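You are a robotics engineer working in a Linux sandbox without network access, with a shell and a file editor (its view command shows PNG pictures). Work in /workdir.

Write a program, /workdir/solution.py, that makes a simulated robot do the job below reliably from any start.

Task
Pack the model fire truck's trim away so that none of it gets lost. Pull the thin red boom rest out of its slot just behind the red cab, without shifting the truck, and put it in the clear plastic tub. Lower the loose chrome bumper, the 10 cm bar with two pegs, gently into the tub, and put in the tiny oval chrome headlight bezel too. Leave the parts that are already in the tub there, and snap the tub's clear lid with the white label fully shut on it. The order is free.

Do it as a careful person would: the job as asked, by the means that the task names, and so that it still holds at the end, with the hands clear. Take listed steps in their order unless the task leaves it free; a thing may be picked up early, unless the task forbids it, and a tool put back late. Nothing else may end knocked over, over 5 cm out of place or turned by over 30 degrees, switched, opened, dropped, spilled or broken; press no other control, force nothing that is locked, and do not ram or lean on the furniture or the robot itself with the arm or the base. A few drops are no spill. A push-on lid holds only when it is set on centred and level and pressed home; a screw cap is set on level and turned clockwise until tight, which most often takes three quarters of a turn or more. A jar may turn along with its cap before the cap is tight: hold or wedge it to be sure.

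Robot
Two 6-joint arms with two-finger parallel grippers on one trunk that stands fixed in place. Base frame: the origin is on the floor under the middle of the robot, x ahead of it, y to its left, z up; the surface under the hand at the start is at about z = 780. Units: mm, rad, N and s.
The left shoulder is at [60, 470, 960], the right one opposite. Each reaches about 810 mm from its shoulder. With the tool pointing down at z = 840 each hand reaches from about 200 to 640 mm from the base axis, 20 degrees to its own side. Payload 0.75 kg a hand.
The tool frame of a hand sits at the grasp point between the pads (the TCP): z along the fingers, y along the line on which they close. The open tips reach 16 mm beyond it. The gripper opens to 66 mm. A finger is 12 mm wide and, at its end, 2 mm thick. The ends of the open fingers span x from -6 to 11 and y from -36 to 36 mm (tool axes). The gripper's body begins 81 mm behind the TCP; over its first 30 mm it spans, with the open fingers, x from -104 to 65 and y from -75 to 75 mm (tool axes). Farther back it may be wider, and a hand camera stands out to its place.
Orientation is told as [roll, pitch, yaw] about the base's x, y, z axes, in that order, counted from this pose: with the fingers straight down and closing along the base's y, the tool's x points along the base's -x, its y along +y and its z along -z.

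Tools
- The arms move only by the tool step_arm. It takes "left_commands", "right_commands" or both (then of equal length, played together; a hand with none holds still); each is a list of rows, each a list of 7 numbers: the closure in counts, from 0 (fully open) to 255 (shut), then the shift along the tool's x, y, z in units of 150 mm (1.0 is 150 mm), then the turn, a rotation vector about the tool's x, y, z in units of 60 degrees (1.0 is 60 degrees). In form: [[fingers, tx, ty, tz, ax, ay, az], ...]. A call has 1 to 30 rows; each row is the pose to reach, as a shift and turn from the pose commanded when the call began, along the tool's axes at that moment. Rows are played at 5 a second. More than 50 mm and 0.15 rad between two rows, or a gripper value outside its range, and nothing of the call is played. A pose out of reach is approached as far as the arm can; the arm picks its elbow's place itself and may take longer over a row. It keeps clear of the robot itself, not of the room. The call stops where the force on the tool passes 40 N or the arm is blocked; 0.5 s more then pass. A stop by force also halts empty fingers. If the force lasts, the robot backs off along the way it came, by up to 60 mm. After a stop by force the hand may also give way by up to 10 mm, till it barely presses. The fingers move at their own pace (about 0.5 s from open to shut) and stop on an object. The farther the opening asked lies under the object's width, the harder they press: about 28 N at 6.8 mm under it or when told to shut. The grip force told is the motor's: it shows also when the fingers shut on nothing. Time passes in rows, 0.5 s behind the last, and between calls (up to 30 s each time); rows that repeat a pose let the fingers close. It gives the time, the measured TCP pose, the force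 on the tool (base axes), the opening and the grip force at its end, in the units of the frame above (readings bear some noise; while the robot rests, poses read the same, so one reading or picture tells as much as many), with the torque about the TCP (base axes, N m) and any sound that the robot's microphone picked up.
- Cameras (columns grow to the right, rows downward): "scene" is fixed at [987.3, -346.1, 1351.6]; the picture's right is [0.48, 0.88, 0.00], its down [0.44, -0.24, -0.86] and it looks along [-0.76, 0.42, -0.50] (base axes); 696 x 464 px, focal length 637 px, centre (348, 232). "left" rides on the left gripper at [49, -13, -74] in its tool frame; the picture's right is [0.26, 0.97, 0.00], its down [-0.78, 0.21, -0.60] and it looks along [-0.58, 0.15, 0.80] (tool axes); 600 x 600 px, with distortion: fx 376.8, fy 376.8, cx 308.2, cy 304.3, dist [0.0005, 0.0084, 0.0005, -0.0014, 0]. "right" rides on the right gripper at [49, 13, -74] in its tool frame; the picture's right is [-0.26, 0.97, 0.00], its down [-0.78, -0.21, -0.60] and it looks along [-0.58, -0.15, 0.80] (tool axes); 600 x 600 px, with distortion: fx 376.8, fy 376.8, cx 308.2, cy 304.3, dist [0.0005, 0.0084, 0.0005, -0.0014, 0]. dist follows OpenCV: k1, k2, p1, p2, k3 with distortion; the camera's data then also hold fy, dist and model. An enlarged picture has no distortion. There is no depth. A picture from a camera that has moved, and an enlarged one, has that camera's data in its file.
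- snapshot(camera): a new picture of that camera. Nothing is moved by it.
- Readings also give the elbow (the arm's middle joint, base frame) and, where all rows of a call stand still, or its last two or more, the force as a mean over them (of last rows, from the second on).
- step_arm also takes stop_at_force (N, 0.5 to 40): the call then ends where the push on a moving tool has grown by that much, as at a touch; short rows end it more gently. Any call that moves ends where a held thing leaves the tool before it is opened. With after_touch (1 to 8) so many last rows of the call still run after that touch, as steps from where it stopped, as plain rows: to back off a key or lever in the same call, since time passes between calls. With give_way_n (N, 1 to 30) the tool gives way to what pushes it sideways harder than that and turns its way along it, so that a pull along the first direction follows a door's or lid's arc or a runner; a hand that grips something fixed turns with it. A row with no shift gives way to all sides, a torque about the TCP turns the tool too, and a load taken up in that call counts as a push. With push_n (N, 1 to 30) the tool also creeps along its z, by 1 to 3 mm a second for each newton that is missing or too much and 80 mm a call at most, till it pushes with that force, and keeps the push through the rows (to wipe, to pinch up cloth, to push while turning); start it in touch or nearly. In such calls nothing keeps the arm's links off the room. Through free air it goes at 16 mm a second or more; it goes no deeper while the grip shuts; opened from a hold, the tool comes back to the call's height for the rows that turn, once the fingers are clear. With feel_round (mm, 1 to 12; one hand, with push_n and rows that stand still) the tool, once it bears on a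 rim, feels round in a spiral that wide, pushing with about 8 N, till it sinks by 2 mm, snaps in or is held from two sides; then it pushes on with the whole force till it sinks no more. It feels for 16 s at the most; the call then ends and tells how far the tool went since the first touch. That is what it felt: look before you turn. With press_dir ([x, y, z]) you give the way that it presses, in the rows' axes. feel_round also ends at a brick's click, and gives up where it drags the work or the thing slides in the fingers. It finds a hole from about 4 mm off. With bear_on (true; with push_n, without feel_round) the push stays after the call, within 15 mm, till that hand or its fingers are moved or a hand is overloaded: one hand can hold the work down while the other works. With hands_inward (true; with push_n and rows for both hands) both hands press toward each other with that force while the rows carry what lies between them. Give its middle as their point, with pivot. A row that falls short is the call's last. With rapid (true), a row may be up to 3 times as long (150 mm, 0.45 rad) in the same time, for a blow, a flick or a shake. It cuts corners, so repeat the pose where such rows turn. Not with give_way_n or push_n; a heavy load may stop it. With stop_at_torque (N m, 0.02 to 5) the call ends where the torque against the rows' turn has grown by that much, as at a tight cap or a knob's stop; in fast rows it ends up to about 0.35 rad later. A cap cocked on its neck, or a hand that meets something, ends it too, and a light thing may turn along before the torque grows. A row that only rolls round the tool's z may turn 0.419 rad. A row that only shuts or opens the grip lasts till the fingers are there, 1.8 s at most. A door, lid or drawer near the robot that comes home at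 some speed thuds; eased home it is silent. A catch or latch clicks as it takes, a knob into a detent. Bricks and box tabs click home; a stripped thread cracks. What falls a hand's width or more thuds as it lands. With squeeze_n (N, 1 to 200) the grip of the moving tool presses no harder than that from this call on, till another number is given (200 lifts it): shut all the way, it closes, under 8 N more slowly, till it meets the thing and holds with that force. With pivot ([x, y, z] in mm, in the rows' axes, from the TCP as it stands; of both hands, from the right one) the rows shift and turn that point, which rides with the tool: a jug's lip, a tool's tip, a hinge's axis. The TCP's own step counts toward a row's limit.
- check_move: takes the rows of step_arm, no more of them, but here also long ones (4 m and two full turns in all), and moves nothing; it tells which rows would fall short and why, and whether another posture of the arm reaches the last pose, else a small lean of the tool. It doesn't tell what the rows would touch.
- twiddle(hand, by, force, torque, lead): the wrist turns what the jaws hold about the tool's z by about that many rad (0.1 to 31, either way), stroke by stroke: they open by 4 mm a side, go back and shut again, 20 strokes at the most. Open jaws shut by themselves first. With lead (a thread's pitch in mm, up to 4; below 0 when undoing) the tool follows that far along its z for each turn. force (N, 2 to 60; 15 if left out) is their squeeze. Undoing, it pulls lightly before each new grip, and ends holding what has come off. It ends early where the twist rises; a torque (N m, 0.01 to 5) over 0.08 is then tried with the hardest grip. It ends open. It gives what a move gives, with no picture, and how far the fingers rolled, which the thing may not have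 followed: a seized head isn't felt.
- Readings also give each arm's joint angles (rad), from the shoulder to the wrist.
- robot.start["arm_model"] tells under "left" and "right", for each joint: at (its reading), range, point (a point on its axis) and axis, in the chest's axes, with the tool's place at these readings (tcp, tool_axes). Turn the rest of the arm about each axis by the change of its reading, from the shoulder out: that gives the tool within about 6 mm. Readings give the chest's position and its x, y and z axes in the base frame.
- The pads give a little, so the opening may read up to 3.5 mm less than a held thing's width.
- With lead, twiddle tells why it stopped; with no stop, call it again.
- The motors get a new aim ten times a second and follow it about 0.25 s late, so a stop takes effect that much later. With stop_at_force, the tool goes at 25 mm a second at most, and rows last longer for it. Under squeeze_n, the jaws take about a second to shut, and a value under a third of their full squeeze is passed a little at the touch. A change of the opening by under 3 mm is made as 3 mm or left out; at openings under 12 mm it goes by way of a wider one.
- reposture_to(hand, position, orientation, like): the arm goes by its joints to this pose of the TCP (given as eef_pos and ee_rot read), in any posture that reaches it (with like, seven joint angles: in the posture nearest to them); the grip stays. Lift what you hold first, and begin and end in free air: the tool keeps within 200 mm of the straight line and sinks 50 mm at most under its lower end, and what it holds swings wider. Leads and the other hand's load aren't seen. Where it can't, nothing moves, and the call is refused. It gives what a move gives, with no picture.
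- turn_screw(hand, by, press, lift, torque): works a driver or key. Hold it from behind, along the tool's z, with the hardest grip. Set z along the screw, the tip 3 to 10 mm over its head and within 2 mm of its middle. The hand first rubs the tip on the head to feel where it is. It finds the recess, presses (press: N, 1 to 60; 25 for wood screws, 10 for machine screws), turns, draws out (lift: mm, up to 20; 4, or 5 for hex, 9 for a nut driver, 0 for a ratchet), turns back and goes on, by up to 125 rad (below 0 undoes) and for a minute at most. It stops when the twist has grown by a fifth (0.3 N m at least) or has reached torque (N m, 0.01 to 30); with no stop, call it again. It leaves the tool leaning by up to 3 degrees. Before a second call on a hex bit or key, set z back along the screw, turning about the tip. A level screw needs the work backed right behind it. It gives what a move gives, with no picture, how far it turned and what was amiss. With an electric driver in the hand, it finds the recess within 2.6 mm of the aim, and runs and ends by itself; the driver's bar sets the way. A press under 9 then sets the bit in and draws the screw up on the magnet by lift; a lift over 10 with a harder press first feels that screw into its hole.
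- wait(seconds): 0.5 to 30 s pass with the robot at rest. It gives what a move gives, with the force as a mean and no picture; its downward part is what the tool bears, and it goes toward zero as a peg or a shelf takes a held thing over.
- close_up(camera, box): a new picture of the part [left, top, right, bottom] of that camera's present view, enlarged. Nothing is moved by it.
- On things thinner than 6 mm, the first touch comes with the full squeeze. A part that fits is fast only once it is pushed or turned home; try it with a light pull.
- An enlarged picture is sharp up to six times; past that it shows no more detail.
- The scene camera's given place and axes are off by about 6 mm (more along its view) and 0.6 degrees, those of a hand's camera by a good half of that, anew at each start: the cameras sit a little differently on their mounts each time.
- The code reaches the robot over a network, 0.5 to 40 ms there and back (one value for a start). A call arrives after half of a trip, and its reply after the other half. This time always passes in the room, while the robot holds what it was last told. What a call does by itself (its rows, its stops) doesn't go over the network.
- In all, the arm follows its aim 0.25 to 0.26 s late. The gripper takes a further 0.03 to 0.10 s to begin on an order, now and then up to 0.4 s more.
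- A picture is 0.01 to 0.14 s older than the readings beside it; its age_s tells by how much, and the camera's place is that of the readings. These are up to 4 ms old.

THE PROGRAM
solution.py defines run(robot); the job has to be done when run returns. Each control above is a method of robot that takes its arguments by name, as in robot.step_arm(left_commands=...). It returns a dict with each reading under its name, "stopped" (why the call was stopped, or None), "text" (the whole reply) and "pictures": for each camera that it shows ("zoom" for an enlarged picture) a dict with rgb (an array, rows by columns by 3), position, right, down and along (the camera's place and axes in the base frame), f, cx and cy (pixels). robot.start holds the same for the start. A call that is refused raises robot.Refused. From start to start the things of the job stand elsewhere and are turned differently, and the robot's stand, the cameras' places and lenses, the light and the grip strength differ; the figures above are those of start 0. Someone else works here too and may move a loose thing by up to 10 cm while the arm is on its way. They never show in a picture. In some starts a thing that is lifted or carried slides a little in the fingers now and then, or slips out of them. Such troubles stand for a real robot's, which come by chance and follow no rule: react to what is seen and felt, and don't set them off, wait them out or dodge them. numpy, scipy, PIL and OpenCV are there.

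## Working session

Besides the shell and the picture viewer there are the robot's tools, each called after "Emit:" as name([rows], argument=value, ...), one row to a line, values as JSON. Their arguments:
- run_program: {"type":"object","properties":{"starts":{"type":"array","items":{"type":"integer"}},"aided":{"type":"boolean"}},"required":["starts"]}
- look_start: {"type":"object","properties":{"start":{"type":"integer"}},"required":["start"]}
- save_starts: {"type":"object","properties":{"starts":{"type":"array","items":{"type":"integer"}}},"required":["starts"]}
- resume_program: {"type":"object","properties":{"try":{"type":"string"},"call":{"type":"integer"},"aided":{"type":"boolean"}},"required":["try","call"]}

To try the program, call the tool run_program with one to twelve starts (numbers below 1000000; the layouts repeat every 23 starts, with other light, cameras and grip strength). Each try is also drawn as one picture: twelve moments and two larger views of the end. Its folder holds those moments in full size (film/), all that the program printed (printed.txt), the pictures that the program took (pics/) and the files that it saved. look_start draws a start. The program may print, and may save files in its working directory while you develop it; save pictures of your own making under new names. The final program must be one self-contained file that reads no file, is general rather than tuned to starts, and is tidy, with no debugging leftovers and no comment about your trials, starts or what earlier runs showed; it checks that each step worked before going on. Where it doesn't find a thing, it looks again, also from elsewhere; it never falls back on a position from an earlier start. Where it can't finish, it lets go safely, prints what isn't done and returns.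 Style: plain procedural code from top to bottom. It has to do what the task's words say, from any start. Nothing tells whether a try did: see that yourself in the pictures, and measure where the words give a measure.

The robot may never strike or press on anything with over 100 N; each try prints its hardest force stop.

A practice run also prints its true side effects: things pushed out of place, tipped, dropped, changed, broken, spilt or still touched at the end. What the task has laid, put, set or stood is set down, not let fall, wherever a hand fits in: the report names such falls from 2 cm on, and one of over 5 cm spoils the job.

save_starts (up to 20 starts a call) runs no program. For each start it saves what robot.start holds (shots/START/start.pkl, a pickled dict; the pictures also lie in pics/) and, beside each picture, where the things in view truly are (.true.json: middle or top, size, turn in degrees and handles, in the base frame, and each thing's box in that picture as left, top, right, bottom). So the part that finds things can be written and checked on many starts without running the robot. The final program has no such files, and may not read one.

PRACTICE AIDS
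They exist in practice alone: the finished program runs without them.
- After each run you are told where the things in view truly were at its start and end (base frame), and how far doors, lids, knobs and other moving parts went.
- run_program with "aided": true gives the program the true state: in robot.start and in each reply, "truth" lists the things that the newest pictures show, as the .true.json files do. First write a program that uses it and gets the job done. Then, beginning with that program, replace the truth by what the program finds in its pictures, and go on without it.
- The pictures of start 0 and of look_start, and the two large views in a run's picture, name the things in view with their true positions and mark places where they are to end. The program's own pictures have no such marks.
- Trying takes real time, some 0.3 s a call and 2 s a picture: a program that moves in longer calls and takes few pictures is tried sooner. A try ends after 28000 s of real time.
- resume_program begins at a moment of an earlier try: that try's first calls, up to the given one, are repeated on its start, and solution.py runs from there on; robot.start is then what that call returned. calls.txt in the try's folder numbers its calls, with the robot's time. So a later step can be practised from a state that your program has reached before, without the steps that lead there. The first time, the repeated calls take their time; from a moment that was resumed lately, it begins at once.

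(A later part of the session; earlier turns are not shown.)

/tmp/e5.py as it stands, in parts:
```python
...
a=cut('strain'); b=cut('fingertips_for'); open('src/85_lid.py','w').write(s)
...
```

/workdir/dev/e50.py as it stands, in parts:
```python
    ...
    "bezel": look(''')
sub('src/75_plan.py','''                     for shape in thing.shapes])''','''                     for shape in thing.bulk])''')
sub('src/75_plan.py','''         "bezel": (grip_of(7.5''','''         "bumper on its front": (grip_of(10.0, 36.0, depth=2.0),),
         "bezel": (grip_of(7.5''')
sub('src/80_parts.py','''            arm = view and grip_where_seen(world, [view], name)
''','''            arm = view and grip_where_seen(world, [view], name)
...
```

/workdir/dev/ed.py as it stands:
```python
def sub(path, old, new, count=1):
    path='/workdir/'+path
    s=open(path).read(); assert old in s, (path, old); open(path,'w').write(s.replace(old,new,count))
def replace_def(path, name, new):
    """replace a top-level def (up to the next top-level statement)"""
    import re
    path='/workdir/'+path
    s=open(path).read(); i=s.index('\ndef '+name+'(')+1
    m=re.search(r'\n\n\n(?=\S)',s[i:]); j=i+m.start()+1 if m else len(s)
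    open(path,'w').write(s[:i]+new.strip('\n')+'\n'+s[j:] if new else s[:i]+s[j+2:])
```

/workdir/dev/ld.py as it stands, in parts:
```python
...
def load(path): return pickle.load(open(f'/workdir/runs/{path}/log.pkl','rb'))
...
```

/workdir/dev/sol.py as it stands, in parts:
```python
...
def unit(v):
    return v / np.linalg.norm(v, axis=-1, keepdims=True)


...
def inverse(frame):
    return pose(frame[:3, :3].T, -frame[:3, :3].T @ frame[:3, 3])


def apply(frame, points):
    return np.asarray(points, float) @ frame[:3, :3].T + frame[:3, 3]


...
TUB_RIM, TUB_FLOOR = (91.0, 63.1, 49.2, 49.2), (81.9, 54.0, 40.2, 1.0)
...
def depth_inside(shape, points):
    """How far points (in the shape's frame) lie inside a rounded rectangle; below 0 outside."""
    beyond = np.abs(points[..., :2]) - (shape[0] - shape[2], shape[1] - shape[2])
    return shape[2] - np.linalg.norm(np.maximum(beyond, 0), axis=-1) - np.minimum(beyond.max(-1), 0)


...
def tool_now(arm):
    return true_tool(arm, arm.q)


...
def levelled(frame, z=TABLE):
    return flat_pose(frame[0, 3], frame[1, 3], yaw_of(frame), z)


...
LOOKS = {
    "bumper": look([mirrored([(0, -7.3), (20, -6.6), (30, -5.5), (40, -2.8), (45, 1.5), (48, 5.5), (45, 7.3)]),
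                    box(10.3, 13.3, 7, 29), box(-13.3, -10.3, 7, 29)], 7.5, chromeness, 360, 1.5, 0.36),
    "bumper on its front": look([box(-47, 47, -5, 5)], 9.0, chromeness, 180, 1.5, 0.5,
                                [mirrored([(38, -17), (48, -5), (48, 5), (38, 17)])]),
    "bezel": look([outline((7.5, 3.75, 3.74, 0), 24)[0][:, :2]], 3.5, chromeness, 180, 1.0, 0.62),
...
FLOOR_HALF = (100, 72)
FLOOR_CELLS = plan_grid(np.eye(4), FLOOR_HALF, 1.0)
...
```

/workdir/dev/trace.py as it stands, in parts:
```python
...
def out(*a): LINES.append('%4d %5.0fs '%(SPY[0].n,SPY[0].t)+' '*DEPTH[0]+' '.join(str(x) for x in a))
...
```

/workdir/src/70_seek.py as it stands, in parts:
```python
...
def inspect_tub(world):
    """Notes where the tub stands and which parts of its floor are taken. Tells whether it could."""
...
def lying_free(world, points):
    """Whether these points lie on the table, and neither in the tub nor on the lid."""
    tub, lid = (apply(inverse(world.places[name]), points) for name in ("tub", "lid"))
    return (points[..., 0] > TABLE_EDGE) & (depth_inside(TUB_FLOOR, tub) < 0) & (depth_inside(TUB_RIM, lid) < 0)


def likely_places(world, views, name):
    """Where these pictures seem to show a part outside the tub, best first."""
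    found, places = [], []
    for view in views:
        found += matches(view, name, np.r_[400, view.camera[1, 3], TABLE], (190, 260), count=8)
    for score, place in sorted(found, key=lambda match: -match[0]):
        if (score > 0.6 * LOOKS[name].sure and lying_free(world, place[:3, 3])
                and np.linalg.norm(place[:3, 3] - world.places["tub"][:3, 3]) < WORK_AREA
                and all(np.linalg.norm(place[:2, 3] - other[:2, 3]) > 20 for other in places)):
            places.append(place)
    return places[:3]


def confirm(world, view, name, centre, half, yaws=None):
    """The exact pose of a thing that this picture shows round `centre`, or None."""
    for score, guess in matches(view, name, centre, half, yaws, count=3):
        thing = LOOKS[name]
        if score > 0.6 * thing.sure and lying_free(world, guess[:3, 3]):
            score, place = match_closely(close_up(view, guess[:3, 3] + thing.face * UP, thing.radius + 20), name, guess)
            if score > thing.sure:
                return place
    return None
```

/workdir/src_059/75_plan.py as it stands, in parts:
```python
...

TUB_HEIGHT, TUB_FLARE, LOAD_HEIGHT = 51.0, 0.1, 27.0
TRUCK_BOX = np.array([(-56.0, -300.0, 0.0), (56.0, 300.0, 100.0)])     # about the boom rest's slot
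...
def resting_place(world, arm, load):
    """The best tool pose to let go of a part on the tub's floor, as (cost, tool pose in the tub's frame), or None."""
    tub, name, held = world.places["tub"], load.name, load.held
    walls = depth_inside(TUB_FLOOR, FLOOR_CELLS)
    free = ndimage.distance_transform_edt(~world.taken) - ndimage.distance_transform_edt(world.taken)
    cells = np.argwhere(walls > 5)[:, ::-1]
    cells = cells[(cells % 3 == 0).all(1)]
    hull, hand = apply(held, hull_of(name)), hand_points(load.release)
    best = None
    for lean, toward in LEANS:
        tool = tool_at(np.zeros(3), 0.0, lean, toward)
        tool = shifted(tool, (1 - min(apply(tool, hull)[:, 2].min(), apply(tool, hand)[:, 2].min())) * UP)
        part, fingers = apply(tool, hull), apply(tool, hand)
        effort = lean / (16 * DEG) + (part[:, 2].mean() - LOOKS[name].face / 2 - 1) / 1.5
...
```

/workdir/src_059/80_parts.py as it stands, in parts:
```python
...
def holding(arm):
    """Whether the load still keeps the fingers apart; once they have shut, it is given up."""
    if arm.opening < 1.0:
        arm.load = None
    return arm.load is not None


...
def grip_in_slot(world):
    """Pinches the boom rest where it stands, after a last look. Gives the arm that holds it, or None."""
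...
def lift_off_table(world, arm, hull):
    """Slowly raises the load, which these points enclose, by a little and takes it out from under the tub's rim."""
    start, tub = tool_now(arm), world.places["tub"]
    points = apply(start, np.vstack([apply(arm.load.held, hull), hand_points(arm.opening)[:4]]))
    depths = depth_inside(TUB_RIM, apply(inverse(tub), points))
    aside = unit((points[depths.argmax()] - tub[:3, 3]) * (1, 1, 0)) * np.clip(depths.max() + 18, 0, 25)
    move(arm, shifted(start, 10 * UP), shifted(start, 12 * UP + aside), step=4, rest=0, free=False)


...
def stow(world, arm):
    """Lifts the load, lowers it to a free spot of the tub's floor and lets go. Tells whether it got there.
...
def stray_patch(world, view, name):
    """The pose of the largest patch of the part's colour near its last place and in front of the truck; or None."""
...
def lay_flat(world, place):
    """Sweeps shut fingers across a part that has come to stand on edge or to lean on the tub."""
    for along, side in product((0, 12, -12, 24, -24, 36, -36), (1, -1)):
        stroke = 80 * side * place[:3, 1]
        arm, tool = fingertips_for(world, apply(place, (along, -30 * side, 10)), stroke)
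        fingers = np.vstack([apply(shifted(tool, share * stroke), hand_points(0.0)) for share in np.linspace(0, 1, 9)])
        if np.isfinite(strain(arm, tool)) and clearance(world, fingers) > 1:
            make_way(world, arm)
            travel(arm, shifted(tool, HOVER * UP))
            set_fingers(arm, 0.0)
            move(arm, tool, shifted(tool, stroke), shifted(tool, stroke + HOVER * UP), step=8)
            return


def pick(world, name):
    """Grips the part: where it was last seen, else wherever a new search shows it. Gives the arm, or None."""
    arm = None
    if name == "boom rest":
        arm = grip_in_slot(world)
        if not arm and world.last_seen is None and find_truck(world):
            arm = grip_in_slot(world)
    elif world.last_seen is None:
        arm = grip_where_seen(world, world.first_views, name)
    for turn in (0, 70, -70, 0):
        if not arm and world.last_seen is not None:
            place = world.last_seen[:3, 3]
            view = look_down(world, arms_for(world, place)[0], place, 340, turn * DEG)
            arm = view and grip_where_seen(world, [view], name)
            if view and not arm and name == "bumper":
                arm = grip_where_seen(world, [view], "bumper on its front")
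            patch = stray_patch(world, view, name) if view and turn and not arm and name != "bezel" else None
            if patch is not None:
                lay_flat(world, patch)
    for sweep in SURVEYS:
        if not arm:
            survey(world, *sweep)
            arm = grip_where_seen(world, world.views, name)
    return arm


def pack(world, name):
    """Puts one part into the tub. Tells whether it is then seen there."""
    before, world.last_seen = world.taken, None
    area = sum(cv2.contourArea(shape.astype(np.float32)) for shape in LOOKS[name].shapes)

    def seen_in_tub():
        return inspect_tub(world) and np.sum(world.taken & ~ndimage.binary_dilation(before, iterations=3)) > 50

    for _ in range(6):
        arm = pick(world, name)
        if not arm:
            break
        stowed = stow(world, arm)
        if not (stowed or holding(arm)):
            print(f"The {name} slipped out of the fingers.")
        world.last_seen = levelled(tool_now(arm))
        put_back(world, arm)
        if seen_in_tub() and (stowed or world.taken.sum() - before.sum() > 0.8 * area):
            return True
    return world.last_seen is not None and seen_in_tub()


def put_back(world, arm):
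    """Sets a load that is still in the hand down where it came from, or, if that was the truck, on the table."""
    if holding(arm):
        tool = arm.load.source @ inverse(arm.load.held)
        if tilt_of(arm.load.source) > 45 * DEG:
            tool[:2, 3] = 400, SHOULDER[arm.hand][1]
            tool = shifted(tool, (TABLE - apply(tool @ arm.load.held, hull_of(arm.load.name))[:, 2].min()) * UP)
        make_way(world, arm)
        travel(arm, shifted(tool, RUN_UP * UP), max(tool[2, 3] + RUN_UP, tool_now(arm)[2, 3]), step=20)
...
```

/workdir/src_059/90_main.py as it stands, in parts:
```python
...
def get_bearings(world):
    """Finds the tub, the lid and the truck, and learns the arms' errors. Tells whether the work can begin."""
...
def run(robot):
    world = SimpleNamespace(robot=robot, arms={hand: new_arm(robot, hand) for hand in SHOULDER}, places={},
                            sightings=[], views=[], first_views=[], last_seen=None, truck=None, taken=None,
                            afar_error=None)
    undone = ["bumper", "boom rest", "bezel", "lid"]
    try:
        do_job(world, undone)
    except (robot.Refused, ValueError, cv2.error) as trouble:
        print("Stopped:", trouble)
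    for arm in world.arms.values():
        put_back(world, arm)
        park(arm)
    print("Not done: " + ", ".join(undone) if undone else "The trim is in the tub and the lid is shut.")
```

```bash
cd /workdir; cat dev/ed.py; sed -n 60,100p dev/trace.py; cat dev/digest.py; cat src/50_calib.py | sed -n 1,60p; ls runs/059_start4017; cat runs/059_start4017/printed.txt
```

```text
def sub(path, old, new, count=1):
    path='/workdir/'+path
    s=open(path).read(); assert old in s, (path, old); open(path,'w').write(s.replace(old,new,count))
def replace_def(path, name, new):
    """replace a top-level def (up to the next top-level statement)"""
    import re
    path='/workdir/'+path
    s=open(path).read(); i=s.index('\ndef '+name+'(')+1
    m=re.search(r'\n\n\n(?=\S)',s[i:]); j=i+m.start()+1 if m else len(s)
    open(path,'w').write(s[:i]+new.strip('\n')+'\n'+s[j:] if new else s[:i]+s[j+2:])
            return x
        return g
_run=run
def run(robot):
    try: _run(Spy2(robot))
    finally:
        open('trace.txt','w').write('\n'.join(LINES)+'\n')
        if WORLD[0]: keep('state',**state(WORLD[0]))
        dump(); print('\n'.join(l[:150] for l in LINES if '!!' in l)[-600:])
import sys,glob,re
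for d in sorted(sum((glob.glob(f'/workdir/runs/{a}*/trace.txt') for a in sys.argv[1:]),[]),key=lambda p:(p.split('/')[-2][:3],int(p.split('start')[1].split('/')[0]))):
    L=open(d).read().split('\n'); o=[]
    g=lambda pat:[m.groups() if len(m.groups())>1 else m.group(1) for l in L for m in [re.search(pat,l)] if m]
    sc=[n[:2]+n[-1]+s[1:] for n,s in g(r'match_closely view ([a-z ]+?) <.*-> \((-?[\d.]+)')]
    print(d.split('/')[-2],'cal@',g(r'^ *(\d+) .*calibrate'),' '.join(sc))
    print('   take',' '.join(f'{a[0]}{n[:2]}:{w}'+('' if r=='True' else '!') for a,n,r,w in g(r' take (\w+) ([a-z ]+?) <.*-> (\w+) .*open ([\d.]+)')),
      '| afar',''.join('-' if a=='None' else '+' for a in g(r'tub_off_from_afar +-> (\S+)')),'|',''.join(x[0] for x in g(r'tub_in_place.*-> (\w+)')),'insp',''.join(a[0] for a in g(r'inspect_tub  -> (\w+)')))
    ev=[]
    for l in L:
        m=re.search(r'lid_on_tub .*-> (.*)',l)
        if m: ev.append(re.sub(r'\s+',' ',m.group(1)).strip())
        if 'centre_lid' in l: ev.append('NUDGE')
        m=re.search(r'bear_down \w+ \[.*?\] (\d+) ->',l)
        if m: f=m.group(1)
        if 'press_lid' in l: ev.append('P'+f+l.split('-> ')[1][0])
        if 'left the tool' in l: ev.append('SLIP@'+l.split()[0])
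        if 'DROPPED' in l: ev.append('DROP@'+l.split()[0])
        if 'force on the tool' in l and '!!' in l: ev.append('FSTOP@'+l.split()[0])
        if 'out of reach' in l: ev.append('REACH@'+l.split()[0])
        if 'set_lid_on' in l: ev.append('SET'+l.split('-> ')[1][0])
        if re.search(r' survey ',l) and int(l.split()[0])>30: ev.append('SURVEY@'+l.split()[0])
        if re.search(r'arrive .*-> False',l): ev.append('arr!'+l.split()[0])
        if re.search(r'(pack|stow) .*-> False',l): ev.append(l.split()[2]+'!'+l.split()[0])
    print('   ',' '.join(ev))


# ---------------------------------------------------------------- finding the tub and the lid

FIT = {"tub": fit_tub, "lid": fit_lid}


def seek_ring(view, name, plane, half=(150, 150), slack=LOOSE):
    """The fit of the tub or the lid round this frame's origin and about in its plane, or None."""
    guesses = ring_candidates(view, TUB_RIM if name == "tub" else LID_CREST, plane, half)
    if name == "lid":
        guesses += [guess @ HALF_TURN for guess in guesses]
    best = max((FIT[name](view, guess, slack) for guess in guesses), key=lambda fit: fit.support.min())
    if best.support.min() > 0.3:
        best = max(best, FIT[name](view, best.pose, slack, 4.0), key=lambda fit: fit.support.min())
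    return best if best.support.min() > 0.5 and best.in_view > 0.4 else None


def levelled(frame, z=TABLE):
    return flat_pose(frame[0, 3], frame[1, 3], yaw_of(frame), z)


def turned_like(frame, last):
    """The tub and the lid look alike from both ends: of their two poses, the one nearer to the last."""
    return frame if frame[:3, 0] @ last[:3, 0] > 0 else frame @ HALF_TURN


# ---------------------------------------------------------------- calibration
# The joints read a few degrees off. The tub and the lid lie level on the table and look the
# same from everywhere, which gives those errors away.

# For each arm: six joint offsets, the shoulder's shift and the camera's turn about the fingertips.
ERROR_SPREAD = np.r_[np.array([1.0, 1.0, 1.0, 3.0, 2.0, 3.0]) * DEG, 2.0, 2.0, 2.0, [0.35 * DEG] * 3]


def sighting_of(view, name, fit):
    """The tub's or the lid's pose in the tool frame as one picture shows it, and the weight that it deserves."""
    model = np.diag([0.25 * DEG, 0.25 * DEG, 0.15 * DEG, 0.6, 0.6, 0.5]) ** 2
    spread = model + np.linalg.inv(fit.information + 1e-3 * np.eye(6))
    return SimpleNamespace(view=view, hand=view.arm.hand, name=name, support=fit.support.min(),
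                           seen=view.arm.mount @ inverse(view.camera) @ fit.pose,
                           weight=np.linalg.cholesky(np.linalg.inv(spread)).T)


def camera_turn(errors):
    turn = rot_of(errors[9:])
    return pose(turn, PADS - turn @ PADS)


def solve_errors(sightings, spells):
    """Fits both arms' errors and one resting place for each spell; spells[i] names that of sighting i."""
    names = sorted(set(spells))

    def errors_in(values):
        return {"left": values[:12] * ERROR_SPREAD, "right": values[12:24] * ERROR_SPREAD}

    def placed(errors):
        turns = {hand: camera_turn(errors[hand]) for hand in errors}
        return [true_tool(SimpleNamespace(hand=s.hand, errors=errors[s.hand][:9]), s.view.q) @ turns[s.hand] @ s.seen
                for s in sightings]
calls.txt
film
film.png
pics
printed.txt
solution.py
The bumper slipped out of the fingers.
The trim is in the tub and the lid is shut.
```

```bash
cd /workdir; cp -r src src_060; cd dev; cat > e60.py <<'EOF'
from ed import sub, replace_def
sub('src/70_seek.py','''def likely_places(world, views, name):
    """Where these pictures seem to show a part outside the tub, best first."""''','''def may_lie_at(world, point):
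    """Whether the part that is sought can be here: free on the table, or where it has fallen into the tub."""
    if world.fallen is None:
        return lying_free(world, point)
    return np.linalg.norm(apply(world.places["tub"], world.fallen) - point, axis=1).min() < 12


def likely_places(world, views, name):
    """Where these pictures seem to show the part that is sought, best first."""''')
sub('src/70_seek.py','''and lying_free(world, place[:3, 3])''','''and may_lie_at(world, place[:3, 3])''')
sub('src/70_seek.py','''and lying_free(world, guess[:3, 3]):''','''and may_lie_at(world, guess[:3, 3]):''')
replace_def('src/75_plan.py','clearance','''
def floor_room(world):
    """For each cell of the tub's floor, how far it is from what lies there; below 0 where it is taken."""
    return ndimage.distance_transform_edt(~world.taken) - ndimage.distance_transform_edt(world.taken)


def clearance(world, points):
    """How far these points stay from the truck and the tub; for a fallen part's sake they may be inside the tub."""
    local = apply(inverse(world.places["tub"]), points)
    beside = -depth_inside(TUB_RIM, local) + 7 * np.clip(1 - local[:, 2] / 40, 0, 1) - 1
    gaps = np.maximum(beside, local[:, 2] - TUB_HEIGHT)
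    if world.fallen is not None:
        by_walls = depth_inside(TUB_FLOOR, local) + TUB_FLARE * local[:, 2]
        by_parts = ndimage.map_coordinates(floor_room(world), (local[:, :2] + FLOOR_HALF).T[::-1], order=0)
        gaps = np.maximum(gaps, np.minimum(by_walls, np.maximum(by_parts, local[:, 2] - PARTS_HEIGHT)))
    local = apply(inverse(world.truck), points)
    return min(gaps.min(), np.maximum(TRUCK_BOX[0] - local, local - TRUCK_BOX[1]).max(1).min())
''')
sub('src/75_plan.py','TUB_HEIGHT, TUB_FLARE, LOAD_HEIGHT = 51.0, 0.1, 27.0','TUB_HEIGHT, TUB_FLARE, LOAD_HEIGHT, PARTS_HEIGHT = 51.0, 0.1, 27.0, 14.0')
sub('src/75_plan.py','''    walls = depth_inside(TUB_FLOOR, FLOOR_CELLS)
    free = ndimage.distance_transform_edt(~world.taken) - ndimage.distance_transform_edt(world.taken)
''','''    walls, free = depth_inside(TUB_FLOOR, FLOOR_CELLS), floor_room(world)
''')
sub('src/80_parts.py','''    aside = unit((points[depths.argmax()] - tub[:3, 3]) * (1, 1, 0)) * np.clip(depths.max() + 18, 0, 25)
''','''    outward = np.clip(depths.max() + 18, 0, 25) if depths.min() < 0 else 0.0
    aside = outward * unit((points[depths.argmax()] - tub[:3, 3]) * (1, 1, 0))
''')
sub('src/80_parts.py','''    if name == "boom rest":
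        arm = grip_in_slot(world)''','''    if name == "boom rest" and world.fallen is None:
        arm = grip_in_slot(world)''')
sub('src/80_parts.py','''            patch = stray_patch(world, view, name) if view and turn and not arm and name != "bezel" else None
            if patch is not None:
                lay_flat(world, patch)
''','''            if view and turn and not arm and name != "bezel" and world.fallen is None:
                lay_flat(world, stray_patch(world, view, name))
''')
sub('src/80_parts.py','''    """Sweeps shut fingers across a part that has come to stand on edge or to lean on the tub."""
    for along, side in product((0, 12, -12, 24, -24, 36, -36), (1, -1)):''','''    """Sweeps shut fingers across a part that has come to stand on edge or to lean on the tub, if one is seen."""
    for along, side in product(() if place is None else (0, 12, -12, 24, -24, 36, -36), (1, -1)):''')
replace_def('src/80_parts.py','pack','''
def pack(world, name):
    """Puts one part into the tub. Tells whether it was set down and is then seen there.

    A part that slips out of the fingers is picked up again, also from inside the tub."""
    before, world.last_seen, world.fallen = world.taken, None, None
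    area = sum(cv2.contourArea(shape.astype(np.float32)) for shape in LOOKS[name].shapes)
    for _ in range(6):
        arm = pick(world, name)
        if not arm:
            break
        stowed = stow(world, arm)
        slipped = not (stowed or holding(arm))
        if slipped:
            print(f"The {name} slipped out of the fingers.")
        world.last_seen = levelled(tool_now(arm))
        put_back(world, arm)
        world.fallen = None
        if inspect_tub(world):
            new = world.taken & ~ndimage.binary_dilation(before, iterations=3)
            if new.sum() > 50 and (stowed or world.taken.sum() - before.sum() > 0.8 * area):
                if not slipped:
                    return True
                world.fallen, world.taken = FLOOR_CELLS[new], before
    if world.fallen is not None:
        print(f"The {name} has fallen into the tub and lies where the fingers can't take it.")
    world.fallen = None
    inspect_tub(world)
    return False
''')
sub('src/90_main.py','''last_seen=None, truck=None, taken=None,
                            afar_error=None)''','''last_seen=None, truck=None, taken=None,
                            fallen=None, afar_error=None)''')
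EOF
python3 e60.py; cd ..; awk 'length>120' src/*.py
cat > dev/indrop.py <<'EOF'


# ---- the harness lets go of each part once over the tub (development only)
PENDING={'bumper':1,'boom rest':1,'bezel':1}; RNG=[None]; AT=[None]; BAND=(-50,-22)
_play=play
def play(arm,aims,**k):
    if RNG[0] is None: RNG[0]=np.random.default_rng(int(abs(arm.robot.start['left_eef_pos'][0]*10+arm.robot.start['left_wrist_force'][0]*1e3)))
    if arm.load and PENDING.get(arm.load.name):
        if AT[0] is None: AT[0]=RNG[0].uniform(*BAND)
        off=tool_now(arm)[:3,3]-arm.aim[:3,3]
        P=np.array([(a@arm.load.held)[:3,3]+off for a in aims]); d=-depth_inside(TUB_RIM,apply(inverse(WORLD[0].places['tub']),P))
        hit=(d<AT[0])|((d<-5)&(np.arange(len(d))==len(d)-1))
        if hit.any():
            PENDING[arm.load.name]-=1; n=int(np.argmax(hit))+1; aims=list(aims[:n])
            _play(arm,aims+aims[-1:],**k); arm.grip=255*(1-(arm.load.width+9)/66); _play(arm,[arm.aim]*4); arm.grip=255.0; _play(arm,[arm.aim]*4)
            out('   !! DROPPED at %.0f'%d[n-1]); AT[0]=None; return 'dropped'
    return _play(arm,aims,**k)
def do_job(world,undone):
    if get_bearings(world):
        for name in ("bumper", "boom rest", "bezel"):
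            if pack(world,name): undone.remove(name)
EOF
dev/build.sh trace.py indrop.py
```

```text
1961 solution.py
```

Emit:
run_program(starts=[0,1,2,3,4,5], aided=true)

```text
start 0: the program ran to its end; ended at 558 s after 304 calls; force stops 0; side effects: bumper was dropped, not set down; bezel was dropped, not set down; boom rest was let fall 5 cm into its place; chrome bumper was let fall 6 cm into its place; headlight bezel was let fall 6 cm into its place; picture: runs/061_start0/film.png
truly, at the start (base frame, mm): boom rest middle [638.0, 53.0, 854.0], turned -89.0 degrees; parts tub middle [414.0, 41.0, 805.0], turned -124.0 degrees; chrome bumper middle [376.0, 179.0, 792.0], turned -89.0 degrees; headlight bezel middle [433.0, 264.0, 782.0], turned -26.0 degrees; roof beacon middle [419.0, 23.0, 786.0], turned -128.0 degrees; tub lid middle [380.0, -150.0, 783.0], turned -90.0 degrees; model extinguisher middle [376.0, 61.0, 785.0], turned -118.0 degrees; roof beacon middle [439.0, 48.0, 786.0], turned -128.0 degrees; model extinguisher middle [389.0, 78.0, 785.0], turned -128.0 degrees; model fire truck middle [640.0, -49.0, 824.0], turned -89.0 degrees; rear left wheel middle [608.0, -175.0, 804.0], turned to -0.0 degrees (shut 0.0, open 360.0); front left wheel middle [595.0, 104.0, 804.0], turned to -0.0 degrees (shut 0.0, open 360.0); truck cab middle [637.0, 128.0, 841.0], turned -89.0 degrees; front right wheel middle [679.0, 106.0, 804.0], turned to -0.0 degrees (shut 0.0, open 360.0)
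truly, at the end (base frame, mm): boom rest middle [440.0, 55.0, 795.0], turned -125.0 degrees; parts tub middle [415.0, 43.0, 805.0], turned -125.0 degrees; chrome bumper middle [461.0, 16.0, 800.0], turned -123.0 degrees; headlight bezel middle [406.0, 85.0, 783.0], turned -68.0 degrees; wax tin middle [555.0, -480.0, 787.0], turned -90.0 degrees; cement brush middle [545.0, -661.0, 783.0], turned -92.0 degrees; dusting brush middle [507.0, -684.0, 785.0], turned -89.0 degrees; wide paint brush middle [580.0, -662.0, 784.0], turned -86.0 degrees; tub lid middle [380.0, -150.0, 783.0], turned -90.0 degrees; fine paint brush middle [612.0, -661.0, 783.0], turned -89.0 degrees; mixing cup middle [670.0, -570.0, 801.0], turned -90.0 degrees
truly, parts that move: rear left wheel turns from 0 (shut) to 360 (open) degrees: -0 at the start, -0 to 5.7 on the way, 5.7 at the end; front left wheel turns from 0 (shut) to 360 (open) degrees: -0 at the start, -0 to 5.6 on the way, 5.6 at the end; front right wheel turns from 0 (shut) to 360 (open) degrees: -0 at the start, -0 to 5.6 on the way, 5.6 at the end; clothes peg leg turns from 0 (shut) to 14 (open) degrees: -0 at the start, -0 to -0 on the way, -0 at the end; clothes peg leg turns from 0 (shut) to 14 (open) degrees: -0 at the start, -0 to -0 on the way, -0 at the end; clothes peg leg turns from 0 (shut) to 14 (open) degrees: -0 at the start, -0 to -0 on the way, -0 at the end; clothes peg leg turns from 0 (shut) to 14 (open) degrees: -0 at the start, -0 to -0 on the way, -0 at the end
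The bumper slipped out of the fingers.
The boom rest slipped out of the fingers.
The bezel slipped out of the fingers.
The bezel has fallen into the tub and lies where the fingers can't take it.
Not done: boom rest, bezel, lid
  67   142s      !! DROPPED at -36
 129   249s      !! DROPPED at -28
 219   410s      !! DROPPED at -40

start 1: the program ran to its end; ended at 802 s after 400 calls; force stops 0; side effects: bumper was dropped, not set down; boom rest was dropped, not set down; boom rest was let fall 6 cm into its place; chrome bumper was let fall 6 cm into its place; picture: runs/061_start1/film.png
truly, at the start (base frame, mm): boom rest middle [638.0, 53.0, 854.0], turned -89.0 degrees; parts tub middle [378.0, 47.0, 805.0], turned 162.0 degrees; chrome bumper middle [458.0, 224.0, 792.0], turned 156.0 degrees; headlight bezel middle [248.0, 230.0, 782.0], turned -175.0 degrees; model extinguisher middle [386.0, 89.0, 785.0], turned 168.0 degrees; dusting brush middle [507.0, -684.0, 785.0], turned -89.0 degrees; model extinguisher middle [407.0, 81.0, 785.0], turned 158.0 degrees; roof beacon middle [362.0, 37.0, 786.0], turned 158.0 degrees; roof beacon middle [392.0, 25.0, 786.0], turned 158.0 degrees; cement brush middle [545.0, -661.0, 783.0], turned -92.0 degrees; wide paint brush middle [580.0, -662.0, 784.0], turned -86.0 degrees; fine paint brush middle [612.0, -661.0, 783.0], turned -89.0 degrees; wax tin middle [555.0, -480.0, 787.0], turned -90.0 degrees; front left wheel middle [595.0, 104.0, 804.0], turned to -0.0 degrees (shut 0.0, open 360.0); truck cab middle [637.0, 128.0, 841.0], turned -89.0 degrees; sanding block middle [600.0, -850.0, 791.0], turned -20.0 degrees
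truly, at the end (base frame, mm): boom rest middle [338.0, 11.0, 783.0], turned 165.0 degrees; parts tub middle [377.0, 49.0, 805.0], turned 162.0 degrees; chrome bumper middle [391.0, 93.0, 794.0], turned -122.0 degrees; headlight bezel middle [389.0, -2.0, 783.0], turned 162.0 degrees; wax tin middle [555.0, -480.0, 787.0], turned -90.0 degrees; cement brush middle [545.0, -661.0, 783.0], turned -92.0 degrees; dusting brush middle [507.0, -684.0, 785.0], turned -89.0 degrees; wide paint brush middle [580.0, -662.0, 784.0], turned -86.0 degrees; tub lid middle [380.0, -150.0, 783.0], turned -90.0 degrees; fine paint brush middle [612.0, -661.0, 783.0], turned -89.0 degrees; mixing cup middle [670.0, -570.0, 801.0], turned -90.0 degrees; model extinguisher middle [391.0, 89.0, 785.0], turned 163.0 degrees
truly, parts that move: front left wheel turns from 0 (shut) to 360 (open) degrees: -0 at the start, -5.6 to 0.8 on the way, -5.6 at the end; clothes peg leg turns from 0 (shut) to 14 (open) degrees: -0 at the start, -0 to -0 on the way, -0 at the end; clothes peg leg turns from 0 (shut) to 14 (open) degrees: -0 at the start, -0 to -0 on the way, -0 at the end; clothes peg leg turns from 0 (shut) to 14 (open) degrees: -0 at the start, -0 to -0 on the way, -0 at the end; rear left wheel turns from 0 (shut) to 360 (open) degrees: -0 at the start, -5.6 to -0 on the way, -5.6 at the end; clothes peg leg turns from 0 (shut) to 14 (open) degrees: -0 at the start, -0 to -0 on the way, -0 at the end
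The bumper slipped out of the fingers.
The bumper has fallen into the tub and lies where the fingers can't take it.
The boom rest slipped out of the fingers.
The boom rest has fallen into the tub and lies where the fingers can't take it.
The bezel slipped out of the fingers.
Not done: bumper, boom rest, lid
  69   141s      !! DROPPED at -30
 156   316s      !! DROPPED at -44
 278   573s      !! DROPPED at -31

start 2: the program ran to its end; ended at 545 s after 297 calls; force stops 0; side effects: boom rest was dropped, not set down; bezel was dropped, not set down; boom rest was let fall 5 cm into its place; headlight bezel was let fall 5 cm into its place; picture: runs/061_start2/film.png
truly, at the start (base frame, mm): boom rest middle [638.0, 54.0, 854.0], turned -89.0 degrees; parts tub middle [405.0, 39.0, 805.0], turned -171.0 degrees; chrome bumper middle [348.0, 219.0, 792.0], turned 177.0 degrees; headlight bezel middle [295.0, 220.0, 782.0], turned 55.0 degrees; dusting brush middle [507.0, -684.0, 785.0], turned -89.0 degrees; cement brush middle [545.0, -661.0, 783.0], turned -92.0 degrees; model extinguisher middle [393.0, 80.0, 785.0], turned -165.0 degrees; model extinguisher middle [416.0, 83.0, 785.0], turned -175.0 degrees; wide paint brush middle [580.0, -662.0, 784.0], turned -86.0 degrees; roof beacon middle [395.0, 23.0, 786.0], turned -175.0 degrees; roof beacon middle [427.0, 25.0, 786.0], turned -175.0 degrees; fine paint brush middle [612.0, -661.0, 783.0], turned -89.0 degrees; magnifier head middle [651.0, 268.0, 1254.0], turned to -0.0 degrees (shut -15.0, open 60.0); wax tin middle [555.0, -480.0, 787.0], turned -90.0 degrees; sanding block middle [600.0, -850.0, 791.0], turned -20.0 degrees; truck cab middle [637.0, 128.0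, 841.0], turned -89.0 degrees
truly, at the end (base frame, mm): boom rest middle [379.0, 107.0, 783.0], turned 36.0 degrees; parts tub middle [385.0, 54.0, 805.0], turned -179.0 degrees; chrome bumper middle [381.0, 21.0, 785.0], turned -13.0 degrees; headlight bezel middle [361.0, 59.0, 783.0], turned -2.0 degrees; wax tin middle [555.0, -480.0, 787.0], turned -90.0 degrees; cement brush middle [545.0, -661.0, 783.0], turned -92.0 degrees; dusting brush middle [507.0, -684.0, 785.0], turned -89.0 degrees; wide paint brush middle [580.0, -662.0, 784.0], turned -86.0 degrees; tub lid middle [380.0, -150.0, 783.0], turned -90.0 degrees; fine paint brush middle [612.0, -661.0, 783.0], turned -89.0 degrees; mixing cup middle [670.0, -570.0, 801.0], turned -90.0 degrees; model extinguisher middle [350.0, 94.0, 785.0], turned -14.0 degrees
truly, parts that move: magnifier head turns from -15 (shut) to 60 (open) degrees: -0 at the start, -0 to -0 on the way, -0 at the end; front left wheel turns from 0 (shut) to 360 (open) degrees: -0 at the start, -1.8 to 3.1 on the way, -1.8 at the end; clothes peg leg turns from 0 (shut) to 14 (open) degrees: -0 at the start, -0 to -0 on the way, -0 at the end; clothes peg leg turns from 0 (shut) to 14 (open) degrees: -0 at the start, -0 to -0 on the way, -0 at the end; rear left wheel turns from 0 (shut) to 360 (open) degrees: -0 at the start, -1.8 to -0 on the way, -1.8 at the end; clothes peg leg turns from 0 (shut) to 14 (open) degrees: -0 at the start, -0 to -0 on the way, -0 at the end; clothes peg leg turns from 0 (shut) to 14 (open) degrees: -0 at the start, -0 to -0 on the way, -0 at the end
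The bumper slipped out of the fingers.
The boom rest slipped out of the fingers.
The bezel slipped out of the fingers.
The bezel has fallen into the tub and lies where the fingers can't take it.
Not done: bezel, lid
  67   140s      !! DROPPED at -36
 152   295s      !! DROPPED at -39
 220   402s      !! DROPPED at -21

start 3: the program ran to its end; ended at 661 s after 349 calls; force stops 0; side effects: bezel was dropped, not set down; chrome bumper was let fall 4 cm into its place; headlight bezel was let fall 5 cm into its place; picture: runs/061_start3/film.png
truly, at the start (base frame, mm): boom rest middle [638.0, 53.0, 854.0], turned -89.0 degrees; parts tub middle [368.0, 36.0, 805.0], turned -80.0 degrees; chrome bumper middle [335.0, 272.0, 792.0], turned -18.0 degrees; headlight bezel middle [449.0, 150.0, 782.0], turned -24.0 degrees; model extinguisher middle [327.0, 23.0, 785.0], turned -74.0 degrees; model extinguisher middle [324.0, 45.0, 785.0], turned -84.0 degrees; roof beacon middle [385.0, 27.0, 786.0], turned -84.0 degrees; tub lid middle [380.0, -150.0, 783.0], turned -90.0 degrees; roof beacon middle [381.0, 59.0, 786.0], turned -84.0 degrees; magnifier head middle [652.0, 268.0, 1254.0], turned to -0.0 degrees (shut -15.0, open 60.0); model fire truck middle [640.0, -49.0, 824.0], turned -89.0 degrees; rear left wheel middle [608.0, -175.0, 804.0], turned to -0.0 degrees (shut 0.0, open 360.0); front left wheel middle [595.0, 104.0, 804.0], turned to -0.0 degrees (shut 0.0, open 360.0); truck cab middle [637.0, 128.0, 841.0], turned -89.0 degrees
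truly, at the end (base frame, mm): boom rest middle [356.0, 0.0, 783.0], turned 35.0 degrees; parts tub middle [369.0, 30.0, 805.0], turned -80.0 degrees; chrome bumper middle [395.0, 36.0, 800.0], turned 120.0 degrees; headlight bezel middle [428.0, 59.0, 783.0], turned 27.0 degrees; clothes peg leg middle [521.0, 590.0, 790.0], turned to -0.0 degrees (shut 0.0, open 14.0); wax tin middle [555.0, -480.0, 787.0], turned -90.0 degrees; clothes peg middle [520.0, 585.0, 784.0], turned -95.0 degrees; clothes peg leg middle [550.0, 590.0, 790.0], turned to -0.0 degrees (shut 0.0, open 14.0); clothes peg leg middle [579.0, 590.0, 790.0], turned to -0.0 degrees (shut 0.0, open 14.0); clothes peg middle [580.0, 585.0, 784.0], turned -79.0 degrees; cement brush middle [545.0, -661.0, 783.0], turned -92.0 degrees; dusting brush middle [507.0, -684.0, 785.0], turned -89.0 degrees; wide paint brush middle [580.0, -662.0, 784.0], turned -86.0 degrees; tub lid middle [380.0, -150.0, 783.0], turned -90.0 degrees; fine paint brush middle [612.0, -661.0, 783.0], turned -89.0 degrees; mixing cup middle [670.0, -570.0, 801.0], turned -90.0 degrees
truly, parts that move: magnifier head turns from -15 (shut) to 60 (open) degrees: -0 at the start, -0 to -0 on the way, -0 at the end; rear left wheel turns from 0 (shut) to 360 (open) degrees: -0 at the start, -5.4 to -0 on the way, -5.4 at the end; front left wheel turns from 0 (shut) to 360 (open) degrees: -0 at the start, -5.9 to -0 on the way, -5.9 at the end; clothes peg leg turns from 0 (shut) to 14 (open) degrees: -0 at the start, -0 to -0 on the way, -0 at the end; clothes peg leg turns from 0 (shut) to 14 (open) degrees: -0 at the start, -0 to -0 on the way, -0 at the end; clothes peg leg turns from 0 (shut) to 14 (open) degrees: -0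 at the start, -0 to -0 on the way, -0 at the end; front right wheel turns from 0 (shut) to 360 (open) degrees: -5.9 at the start, -5.9 to -5.9 on the way, -5.9 at the end
The bumper slipped out of the fingers.
The bumper has fallen into the tub and lies where the fingers can't take it.
The boom rest slipped out of the fingers.
The bezel slipped out of the fingers.
The bezel has fallen into the tub and lies where the fingers can't take it.
Not done: bumper, bezel, lid
  87   183s      !! DROPPED at -34
 191   376s      !! DROPPED at -35
 265   508s      !! DROPPED at -36

start 4: the program ran to its end; ended at 571 s after 320 calls; force stops 0; side effects: bumper was dropped, not set down; bezel was dropped, not set down; chrome bumper was let fall 5 cm into its place; headlight bezel was let fall 6 cm into its place; picture: runs/061_start4/film.png
truly, at the start (base frame, mm): boom rest middle [638.0, 103.0, 854.0], turned -89.0 degrees; parts tub middle [380.0, 80.0, 805.0], turned -90.0 degrees; chrome bumper middle [388.0, 217.0, 792.0], turned 62.0 degrees; headlight bezel middle [264.0, 225.0, 782.0], turned -83.0 degrees; model extinguisher middle [339.0, 97.0, 785.0], turned -94.0 degrees; roof beacon middle [397.0, 100.0, 786.0], turned -94.0 degrees; model extinguisher middle [337.0, 75.0, 785.0], turned -84.0 degrees; roof beacon middle [395.0, 68.0, 786.0], turned -94.0 degrees; tub lid middle [380.0, -100.0, 783.0], turned -90.0 degrees; front left wheel middle [595.0, 154.0, 804.0], turned to -0.0 degrees (shut 0.0, open 360.0); truck cab middle [637.0, 178.0, 841.0], turned -89.0 degrees; model fire truck middle [640.0, 1.0, 824.0], turned -89.0 degrees; rear left wheel middle [608.0, -125.0, 804.0], turned to -0.0 degrees (shut 0.0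, open 360.0)
truly, at the end (base frame, mm): boom rest middle [364.0, 57.0, 783.0], turned -42.0 degrees; parts tub middle [384.0, 78.0, 805.0], turned -89.0 degrees; chrome bumper middle [409.0, 90.0, 800.0], turned 61.0 degrees; headlight bezel middle [395.0, 120.0, 783.0], turned 8.0 degrees; wax tin middle [555.0, -430.0, 787.0], turned -90.0 degrees; dusting brush middle [507.0, -634.0, 785.0], turned -89.0 degrees; cement brush middle [545.0, -611.0, 783.0], turned -92.0 degrees; wide paint brush middle [580.0, -612.0, 784.0], turned -86.0 degrees; clothes peg leg middle [579.0, 640.0, 790.0], turned to -0.0 degrees (shut 0.0, open 14.0); clothes peg middle [580.0, 635.0, 784.0], turned -79.0 degrees; fine paint brush middle [612.0, -611.0, 783.0], turned -89.0 degrees; mixing cup middle [670.0, -520.0, 801.0], turned -90.0 degrees; tub lid middle [380.0, -100.0, 783.0], turned -90.0 degrees; mixing cup middle [695.0, -590.0, 801.0], turned -90.0 degrees; model extinguisher middle [342.0, 96.0, 785.0], turned -93.0 degrees; roof beacon middle [400.0, 100.0, 786.0], turned -95.0 degrees
truly, parts that move: front left wheel turns from 0 (shut) to 360 (open) degrees: -0 at the start, -0 to 2.3 on the way, 2.3 at the end; rear left wheel turns from 0 (shut) to 360 (open) degrees: -0 at the start, -0 to 2.3 on the way, 2.3 at the end; clothes peg leg turns from 0 (shut) to 14 (open) degrees: -0 at the start, -0 to -0 on the way, -0 at the end; clothes peg leg turns from 0 (shut) to 14 (open) degrees: -0 at the start, -0 to -0 on the way, -0 at the end; clothes peg leg turns from 0 (shut) to 14 (open) degrees: -0 at the start, -0 to -0 on the way, -0 at the end; front right wheel turns from 0 (shut) to 360 (open) degrees: -0 at the start, -0 to -0 on the way, -0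 at the end; clothes peg leg turns from 0 (shut) to 14 (open) degrees: -0 at the start, -0 to -0 on the way, -0 at the end
The bumper slipped out of the fingers.
The bumper has fallen into the tub and lies where the fingers can't take it.
The boom rest slipped out of the fingers.
The bezel slipped out of the fingers.
The bezel has fallen into the tub and lies where the fingers can't take it.
Not done: bumper, bezel, lid
  67   130s      !! DROPPED at -44
 161   307s      !! DROPPED at -28
 231   423s      !! DROPPED at -20

start 5: the program ran to its end; ended at 607 s after 324 calls; force stops 1, the hardest at 40 N; side effects: bumper was dropped, not set down; bezel was dropped, not set down; chrome bumper was let fall 5 cm into its place; headlight bezel was let fall 6 cm into its place; picture: runs/061_start5/film.png
truly, at the start (base frame, mm): boom rest middle [638.0, 54.0, 854.0], turned -89.0 degrees; parts tub middle [380.0, 30.0, 805.0], turned -90.0 degrees; chrome bumper middle [372.0, 248.0, 792.0], turned 58.0 degrees; headlight bezel middle [345.0, 115.0, 782.0], turned 84.0 degrees; roof beacon middle [397.0, 50.0, 786.0], turned -94.0 degrees; model extinguisher middle [339.0, 47.0, 785.0], turned -94.0 degrees; model extinguisher middle [337.0, 25.0, 785.0], turned -84.0 degrees; roof beacon middle [395.0, 18.0, 786.0], turned -94.0 degrees; tub lid middle [380.0, -150.0, 783.0], turned -90.0 degrees; truck cab middle [637.0, 128.0, 841.0], turned -89.0 degrees; front left wheel middle [595.0, 104.0, 804.0], turned to -0.0 degrees (shut 0.0, open 360.0); model fire truck middle [640.0, -49.0, 824.0], turned -89.0 degrees; rear left wheel middle [608.0, -175.0, 804.0], turned to -0.0 degrees (shut 0.0, open 360.0); mirror head middle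 [752.0, 130.0, 785.0], turned -90.0 degrees
truly, at the end (base frame, mm): boom rest middle [375.0, 43.0, 783.0], turned 166.0 degrees; parts tub middle [375.0, 13.0, 805.0], turned -99.0 degrees; chrome bumper middle [401.0, 44.0, 798.0], turned -98.0 degrees; headlight bezel middle [364.0, 65.0, 783.0], turned -8.0 degrees; clothes peg leg middle [520.0, 590.0, 790.0], turned to -0.0 degrees (shut 0.0, open 14.0); clothes peg middle [520.0, 585.0, 784.0], turned -95.0 degrees; wax tin middle [555.0, -480.0, 787.0], turned -90.0 degrees; clothes peg leg middle [550.0, 590.0, 790.0], turned to -0.0 degrees (shut 0.0, open 14.0); clothes peg middle [550.0, 585.0, 784.0], turned -87.0 degrees; clothes peg leg middle [579.0, 590.0, 790.0], turned to -0.0 degrees (shut 0.0, open 14.0); clothes peg middle [580.0, 585.0, 784.0], turned -79.0 degrees; cement brush middle [545.0, -661.0, 783.0], turned -92.0 degrees; dusting brush middle [507.0, -684.0, 785.0], turned -89.0 degrees; wide paint brush middle [580.0, -662.0, 784.0], turned -86.0 degrees; tub lid middle [380.0, -150.0, 783.0], turned -90.0 degrees; fine paint brush middle [612.0, -661.0, 783.0], turned -89.0 degrees
truly, parts that move: front left wheel turns from 0 (shut) to 360 (open) degrees: -0 at the start, -5.6 to -0 on the way, -5.6 at the end; rear left wheel turns from 0 (shut) to 360 (open) degrees: -0 at the start, -5.6 to -0 on the way, -5.6 at the end; clothes peg leg turns from 0 (shut) to 14 (open) degrees: -0 at the start, -0 to -0 on the way, -0 at the end; clothes peg leg turns from 0 (shut) to 14 (open) degrees: -0 at the start, -0 to -0 on the way, -0 at the end; clothes peg leg turns from 0 (shut) to 14 (open) degrees: -0 at the start, -0 to -0 on the way, -0 at the end
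The bumper slipped out of the fingers.
The bumper has fallen into the tub and lies where the fingers can't take it.
The boom rest slipped out of the fingers.
The bezel slipped out of the fingers.
The bezel has fallen into the tub and lies where the fingers can't take it.
Not done: bumper, bezel, lid
  68   141s      !! DROPPED at -47
 157   310s      !! DROPPED at -40
 231   439s      !! DROPPED at -13
 253   476s        !! stopped stopped in row 5 (left hand): the force on the tool passed its limit at 40 N (the readings are from after the stop); the
```

```bash
cd /workdir; for s in 0 2 4; do echo == $s; awk '/DROPPED/{n++} n>=3' runs/061_start$s/trace.txt | grep -v -e survey -e TRUTH -e tub_off | cut -c1-210 | head -24; done
```

```text
== 0
 219   410s      !! DROPPED at -40
 220   412s  stow  left -> False 
 223   416s    refit_ring  view tub -> True <411.9 43.2 780.1 y145.9 t0.0>
 223   416s   find_ring  left tub -> view 
 228   423s  inspect_tub  -> True ('[ 5.1 -1.5 -0.1]', 3600, None)
 230   426s   likely_places  (view) bezel -> (<403.0 83.8 780.0 y120.0 t0.0>) 
 230   426s    best_grasp  bezel <403.0 83.8 780.0 y120.0 t0.0> -> left c18.0 w8 <405.1 83.4 797.0 y120.3 t8.0> [ 0.5 -0.4 -0.8] 
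 232   430s    confirm  view bezel [403.   83.8 780. ] (110 110) -> None 
 232   430s   grip_lying  bezel <403.0 83.8 780.0 y120.0 t0.0> -> None 
 234   433s   likely_places  (view) bezel -> (<402.0 84.8 780.0 y90.0 t0.0>) 
 234   433s    best_grasp  bezel <402.0 84.8 780.0 y90.0 t0.0> -> left c23.2 w11 <401.6 84.2 797.0 y55.0 t8.0> [ 0.5 -0.4 -0.8] 
 237   438s     match_closely view bezel <394.0 88.8 780.0 y120.0 t0.0> -> (0.52 <394.2 88.3 780.0 y120.0 t0.0>) 
 238   438s     match_closely view bezel <397.0 66.8 780.0 y30.0 t0.0> -> (0.49 <396.5 65.5 780.0 y50.0 t0.0>) 
 238   438s    confirm  view bezel [402.   84.8 780. ] (110 110) -> None 
 238   438s   grip_lying  bezel <402.0 84.8 780.0 y90.0 t0.0> -> None 
 240   441s   likely_places  (view) bezel -> (<402.0 84.0 780.0 y120.0 t0.0>) 
 240   441s    best_grasp  bezel <402.0 84.0 780.0 y120.0 t0.0> -> left c18.9 w8 <404.1 83.5 797.0 y120.3 t8.0> [ 0.5 -0.4 -0.8] 
 242   445s    confirm  view bezel [402.  84. 780.] (110 110) -> None 
 242   445s   grip_lying  bezel <402.0 84.0 780.0 y120.0 t0.0> -> None 
 244   447s   likely_places  (view) bezel -> (<402.0 84.1 780.0 y120.0 t0.0>) 
 244   447s    best_grasp  bezel <402.0 84.1 780.0 y120.0 t0.0> -> left c18.9 w8 <404.1 83.7 797.0 y120.3 t8.0> [ 0.5 -0.4 -0.8] 
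 246   450s    confirm  view bezel [402.   84.1 780. ] (110 110) -> None 
 246   450s   grip_lying  bezel <402.0 84.1 780.0 y120.0 t0.0> -> None 
 259   469s   likely_places  (view view view view) bezel -> (<403.0 84.0 780.0 y120.0 t0.0>) 
== 2
 220   402s      !! DROPPED at -21
 221   403s  stow  left -> False 
 224   409s    refit_ring  view tub -> True <384.7 52.0 780.2 y90.9 t0.0>
 224   409s   find_ring  left tub -> view 
 230   418s  inspect_tub  -> True ('[-6.1  4.6 -0.2]', 3911, None)
 233   424s   likely_places  (view) bezel -> () 
 236   430s   likely_places  (view) bezel -> () 
 239   438s   likely_places  (view) bezel -> () 
 241   442s   likely_places  (view) bezel -> () 
 254   460s   likely_places  (view view view view) bezel -> (<361.0 57.7 780.0 y0.0 t0.0>) 
 254   460s    best_grasp  bezel <361.0 57.7 780.0 y0.0 t0.0> -> left c10.9 w8 <361.7 57.7 797.0 y180.0 t8.0> [ 0.5 -0.4 -0.8] 
 257   472s    confirm  view bezel [361.   57.7 780. ] (110 110) -> None 
 257   472s   grip_lying  bezel <361.0 57.7 780.0 y0.0 t0.0> -> None 
 270   493s   likely_places  (view view view view) bezel -> () 
 284   517s   likely_places  (view view view view) bezel -> (<361.0 56.9 780.0 y0.0 t0.0>) 
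 284   517s    best_grasp  bezel <361.0 56.9 780.0 y0.0 t0.0> -> left c10.9 w8 <361.7 56.9 797.0 y180.0 t8.0> [ 0.5 -0.4 -0.8] 
 287   528s    confirm  view bezel [361.   56.9 780. ] (110 110) -> None 
 287   528s   grip_lying  bezel <361.0 56.9 780.0 y0.0 t0.0> -> None 
 287   528s  pick  bezel -> None 
 289   531s    refit_ring  view tub -> True <384.8 52.3 779.9 y90.8 t0.0>
 289   531s   find_ring  left tub -> view 
 295   540s  inspect_tub  -> True ('[-6.2  4.3  0.1]', 3911, None)
 295   540s pack  bezel -> False 
== 4
 231   423s      !! DROPPED at -20
 232   426s  stow  left -> False 
 236   434s    refit_ring  view tub -> True <385.3 74.2 779.7 y0.3 t0.0>
 236   434s   find_ring  left tub -> view 
 242   442s  inspect_tub  -> True ('[-6.1 10.4  0.3]', 3992, None)
 244   446s   likely_places  (view) bezel -> (<397.0 116.8 780.0 y0.0 t0.0>) 
 244   446s    best_grasp  bezel <397.0 116.8 780.0 y0.0 t0.0> -> left c15.5 w8 <400.0 116.8 796.0 y180.0 t0.0> [ 0.5 -0.3 -0.8] 
 247   449s     match_closely view bezel <396.0 115.8 780.0 y0.0 t0.0> -> (0.52 <396.2 116.5 780.0 y10.0 t0.0>) 
 247   449s    confirm  view bezel [397.  116.8 780. ] (110 110) -> None 
 247   449s   grip_lying  bezel <397.0 116.8 780.0 y0.0 t0.0> -> None 
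 249   452s   likely_places  (view) bezel -> (<397.0 116.4 780.0 y0.0 t0.0>) 
 249   452s    best_grasp  bezel <397.0 116.4 780.0 y0.0 t0.0> -> left c15.2 w8 <400.0 116.4 796.0 y180.0 t0.0> [ 0.5 -0.3 -0.8] 
 252   455s     match_closely view bezel <396.0 116.4 780.0 y0.0 t0.0> -> (0.52 <396.2 116.4 780.0 y10.0 t0.0>) 
 252   455s    confirm  view bezel [397.  116.4 780. ] (110 110) -> None 
 252   455s   grip_lying  bezel <397.0 116.4 780.0 y0.0 t0.0> -> None 
 254   459s   likely_places  (view) bezel -> () 
 256   462s   likely_places  (view) bezel -> (<397.0 116.4 780.0 y0.0 t0.0>) 
 256   462s    best_grasp  bezel <397.0 116.4 780.0 y0.0 t0.0> -> left c15.1 w8 <400.0 116.4 796.0 y180.0 t0.0> [ 0.5 -0.3 -0.8] 
 259   465s     match_closely view bezel <396.0 116.4 780.0 y0.0 t0.0> -> (0.52 <396.5 116.6 780.0 y10.0 t0.0>) 
 259   465s    confirm  view bezel [397.  116.4 780. ] (110 110) -> None 
 259   465s   grip_lying  bezel <397.0 116.4 780.0 y0.0 t0.0> -> None 
 272   484s   likely_places  (view view view view) bezel -> (<397.0 116.5 780.0 y0.0 t0.0>) 
 272   484s    best_grasp  bezel <397.0 116.5 780.0 y0.0 t0.0> -> left c15.2 w8 <400.0 116.5 796.0 y180.0 t0.0> [ 0.5 -0.3 -0.8] 
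 276   494s     match_closely view bezel <396.0 116.5 780.0 y0.0 t0.0> -> (0.55 <396.5 116.7 780.0 y10.0 t0.0>) 
```

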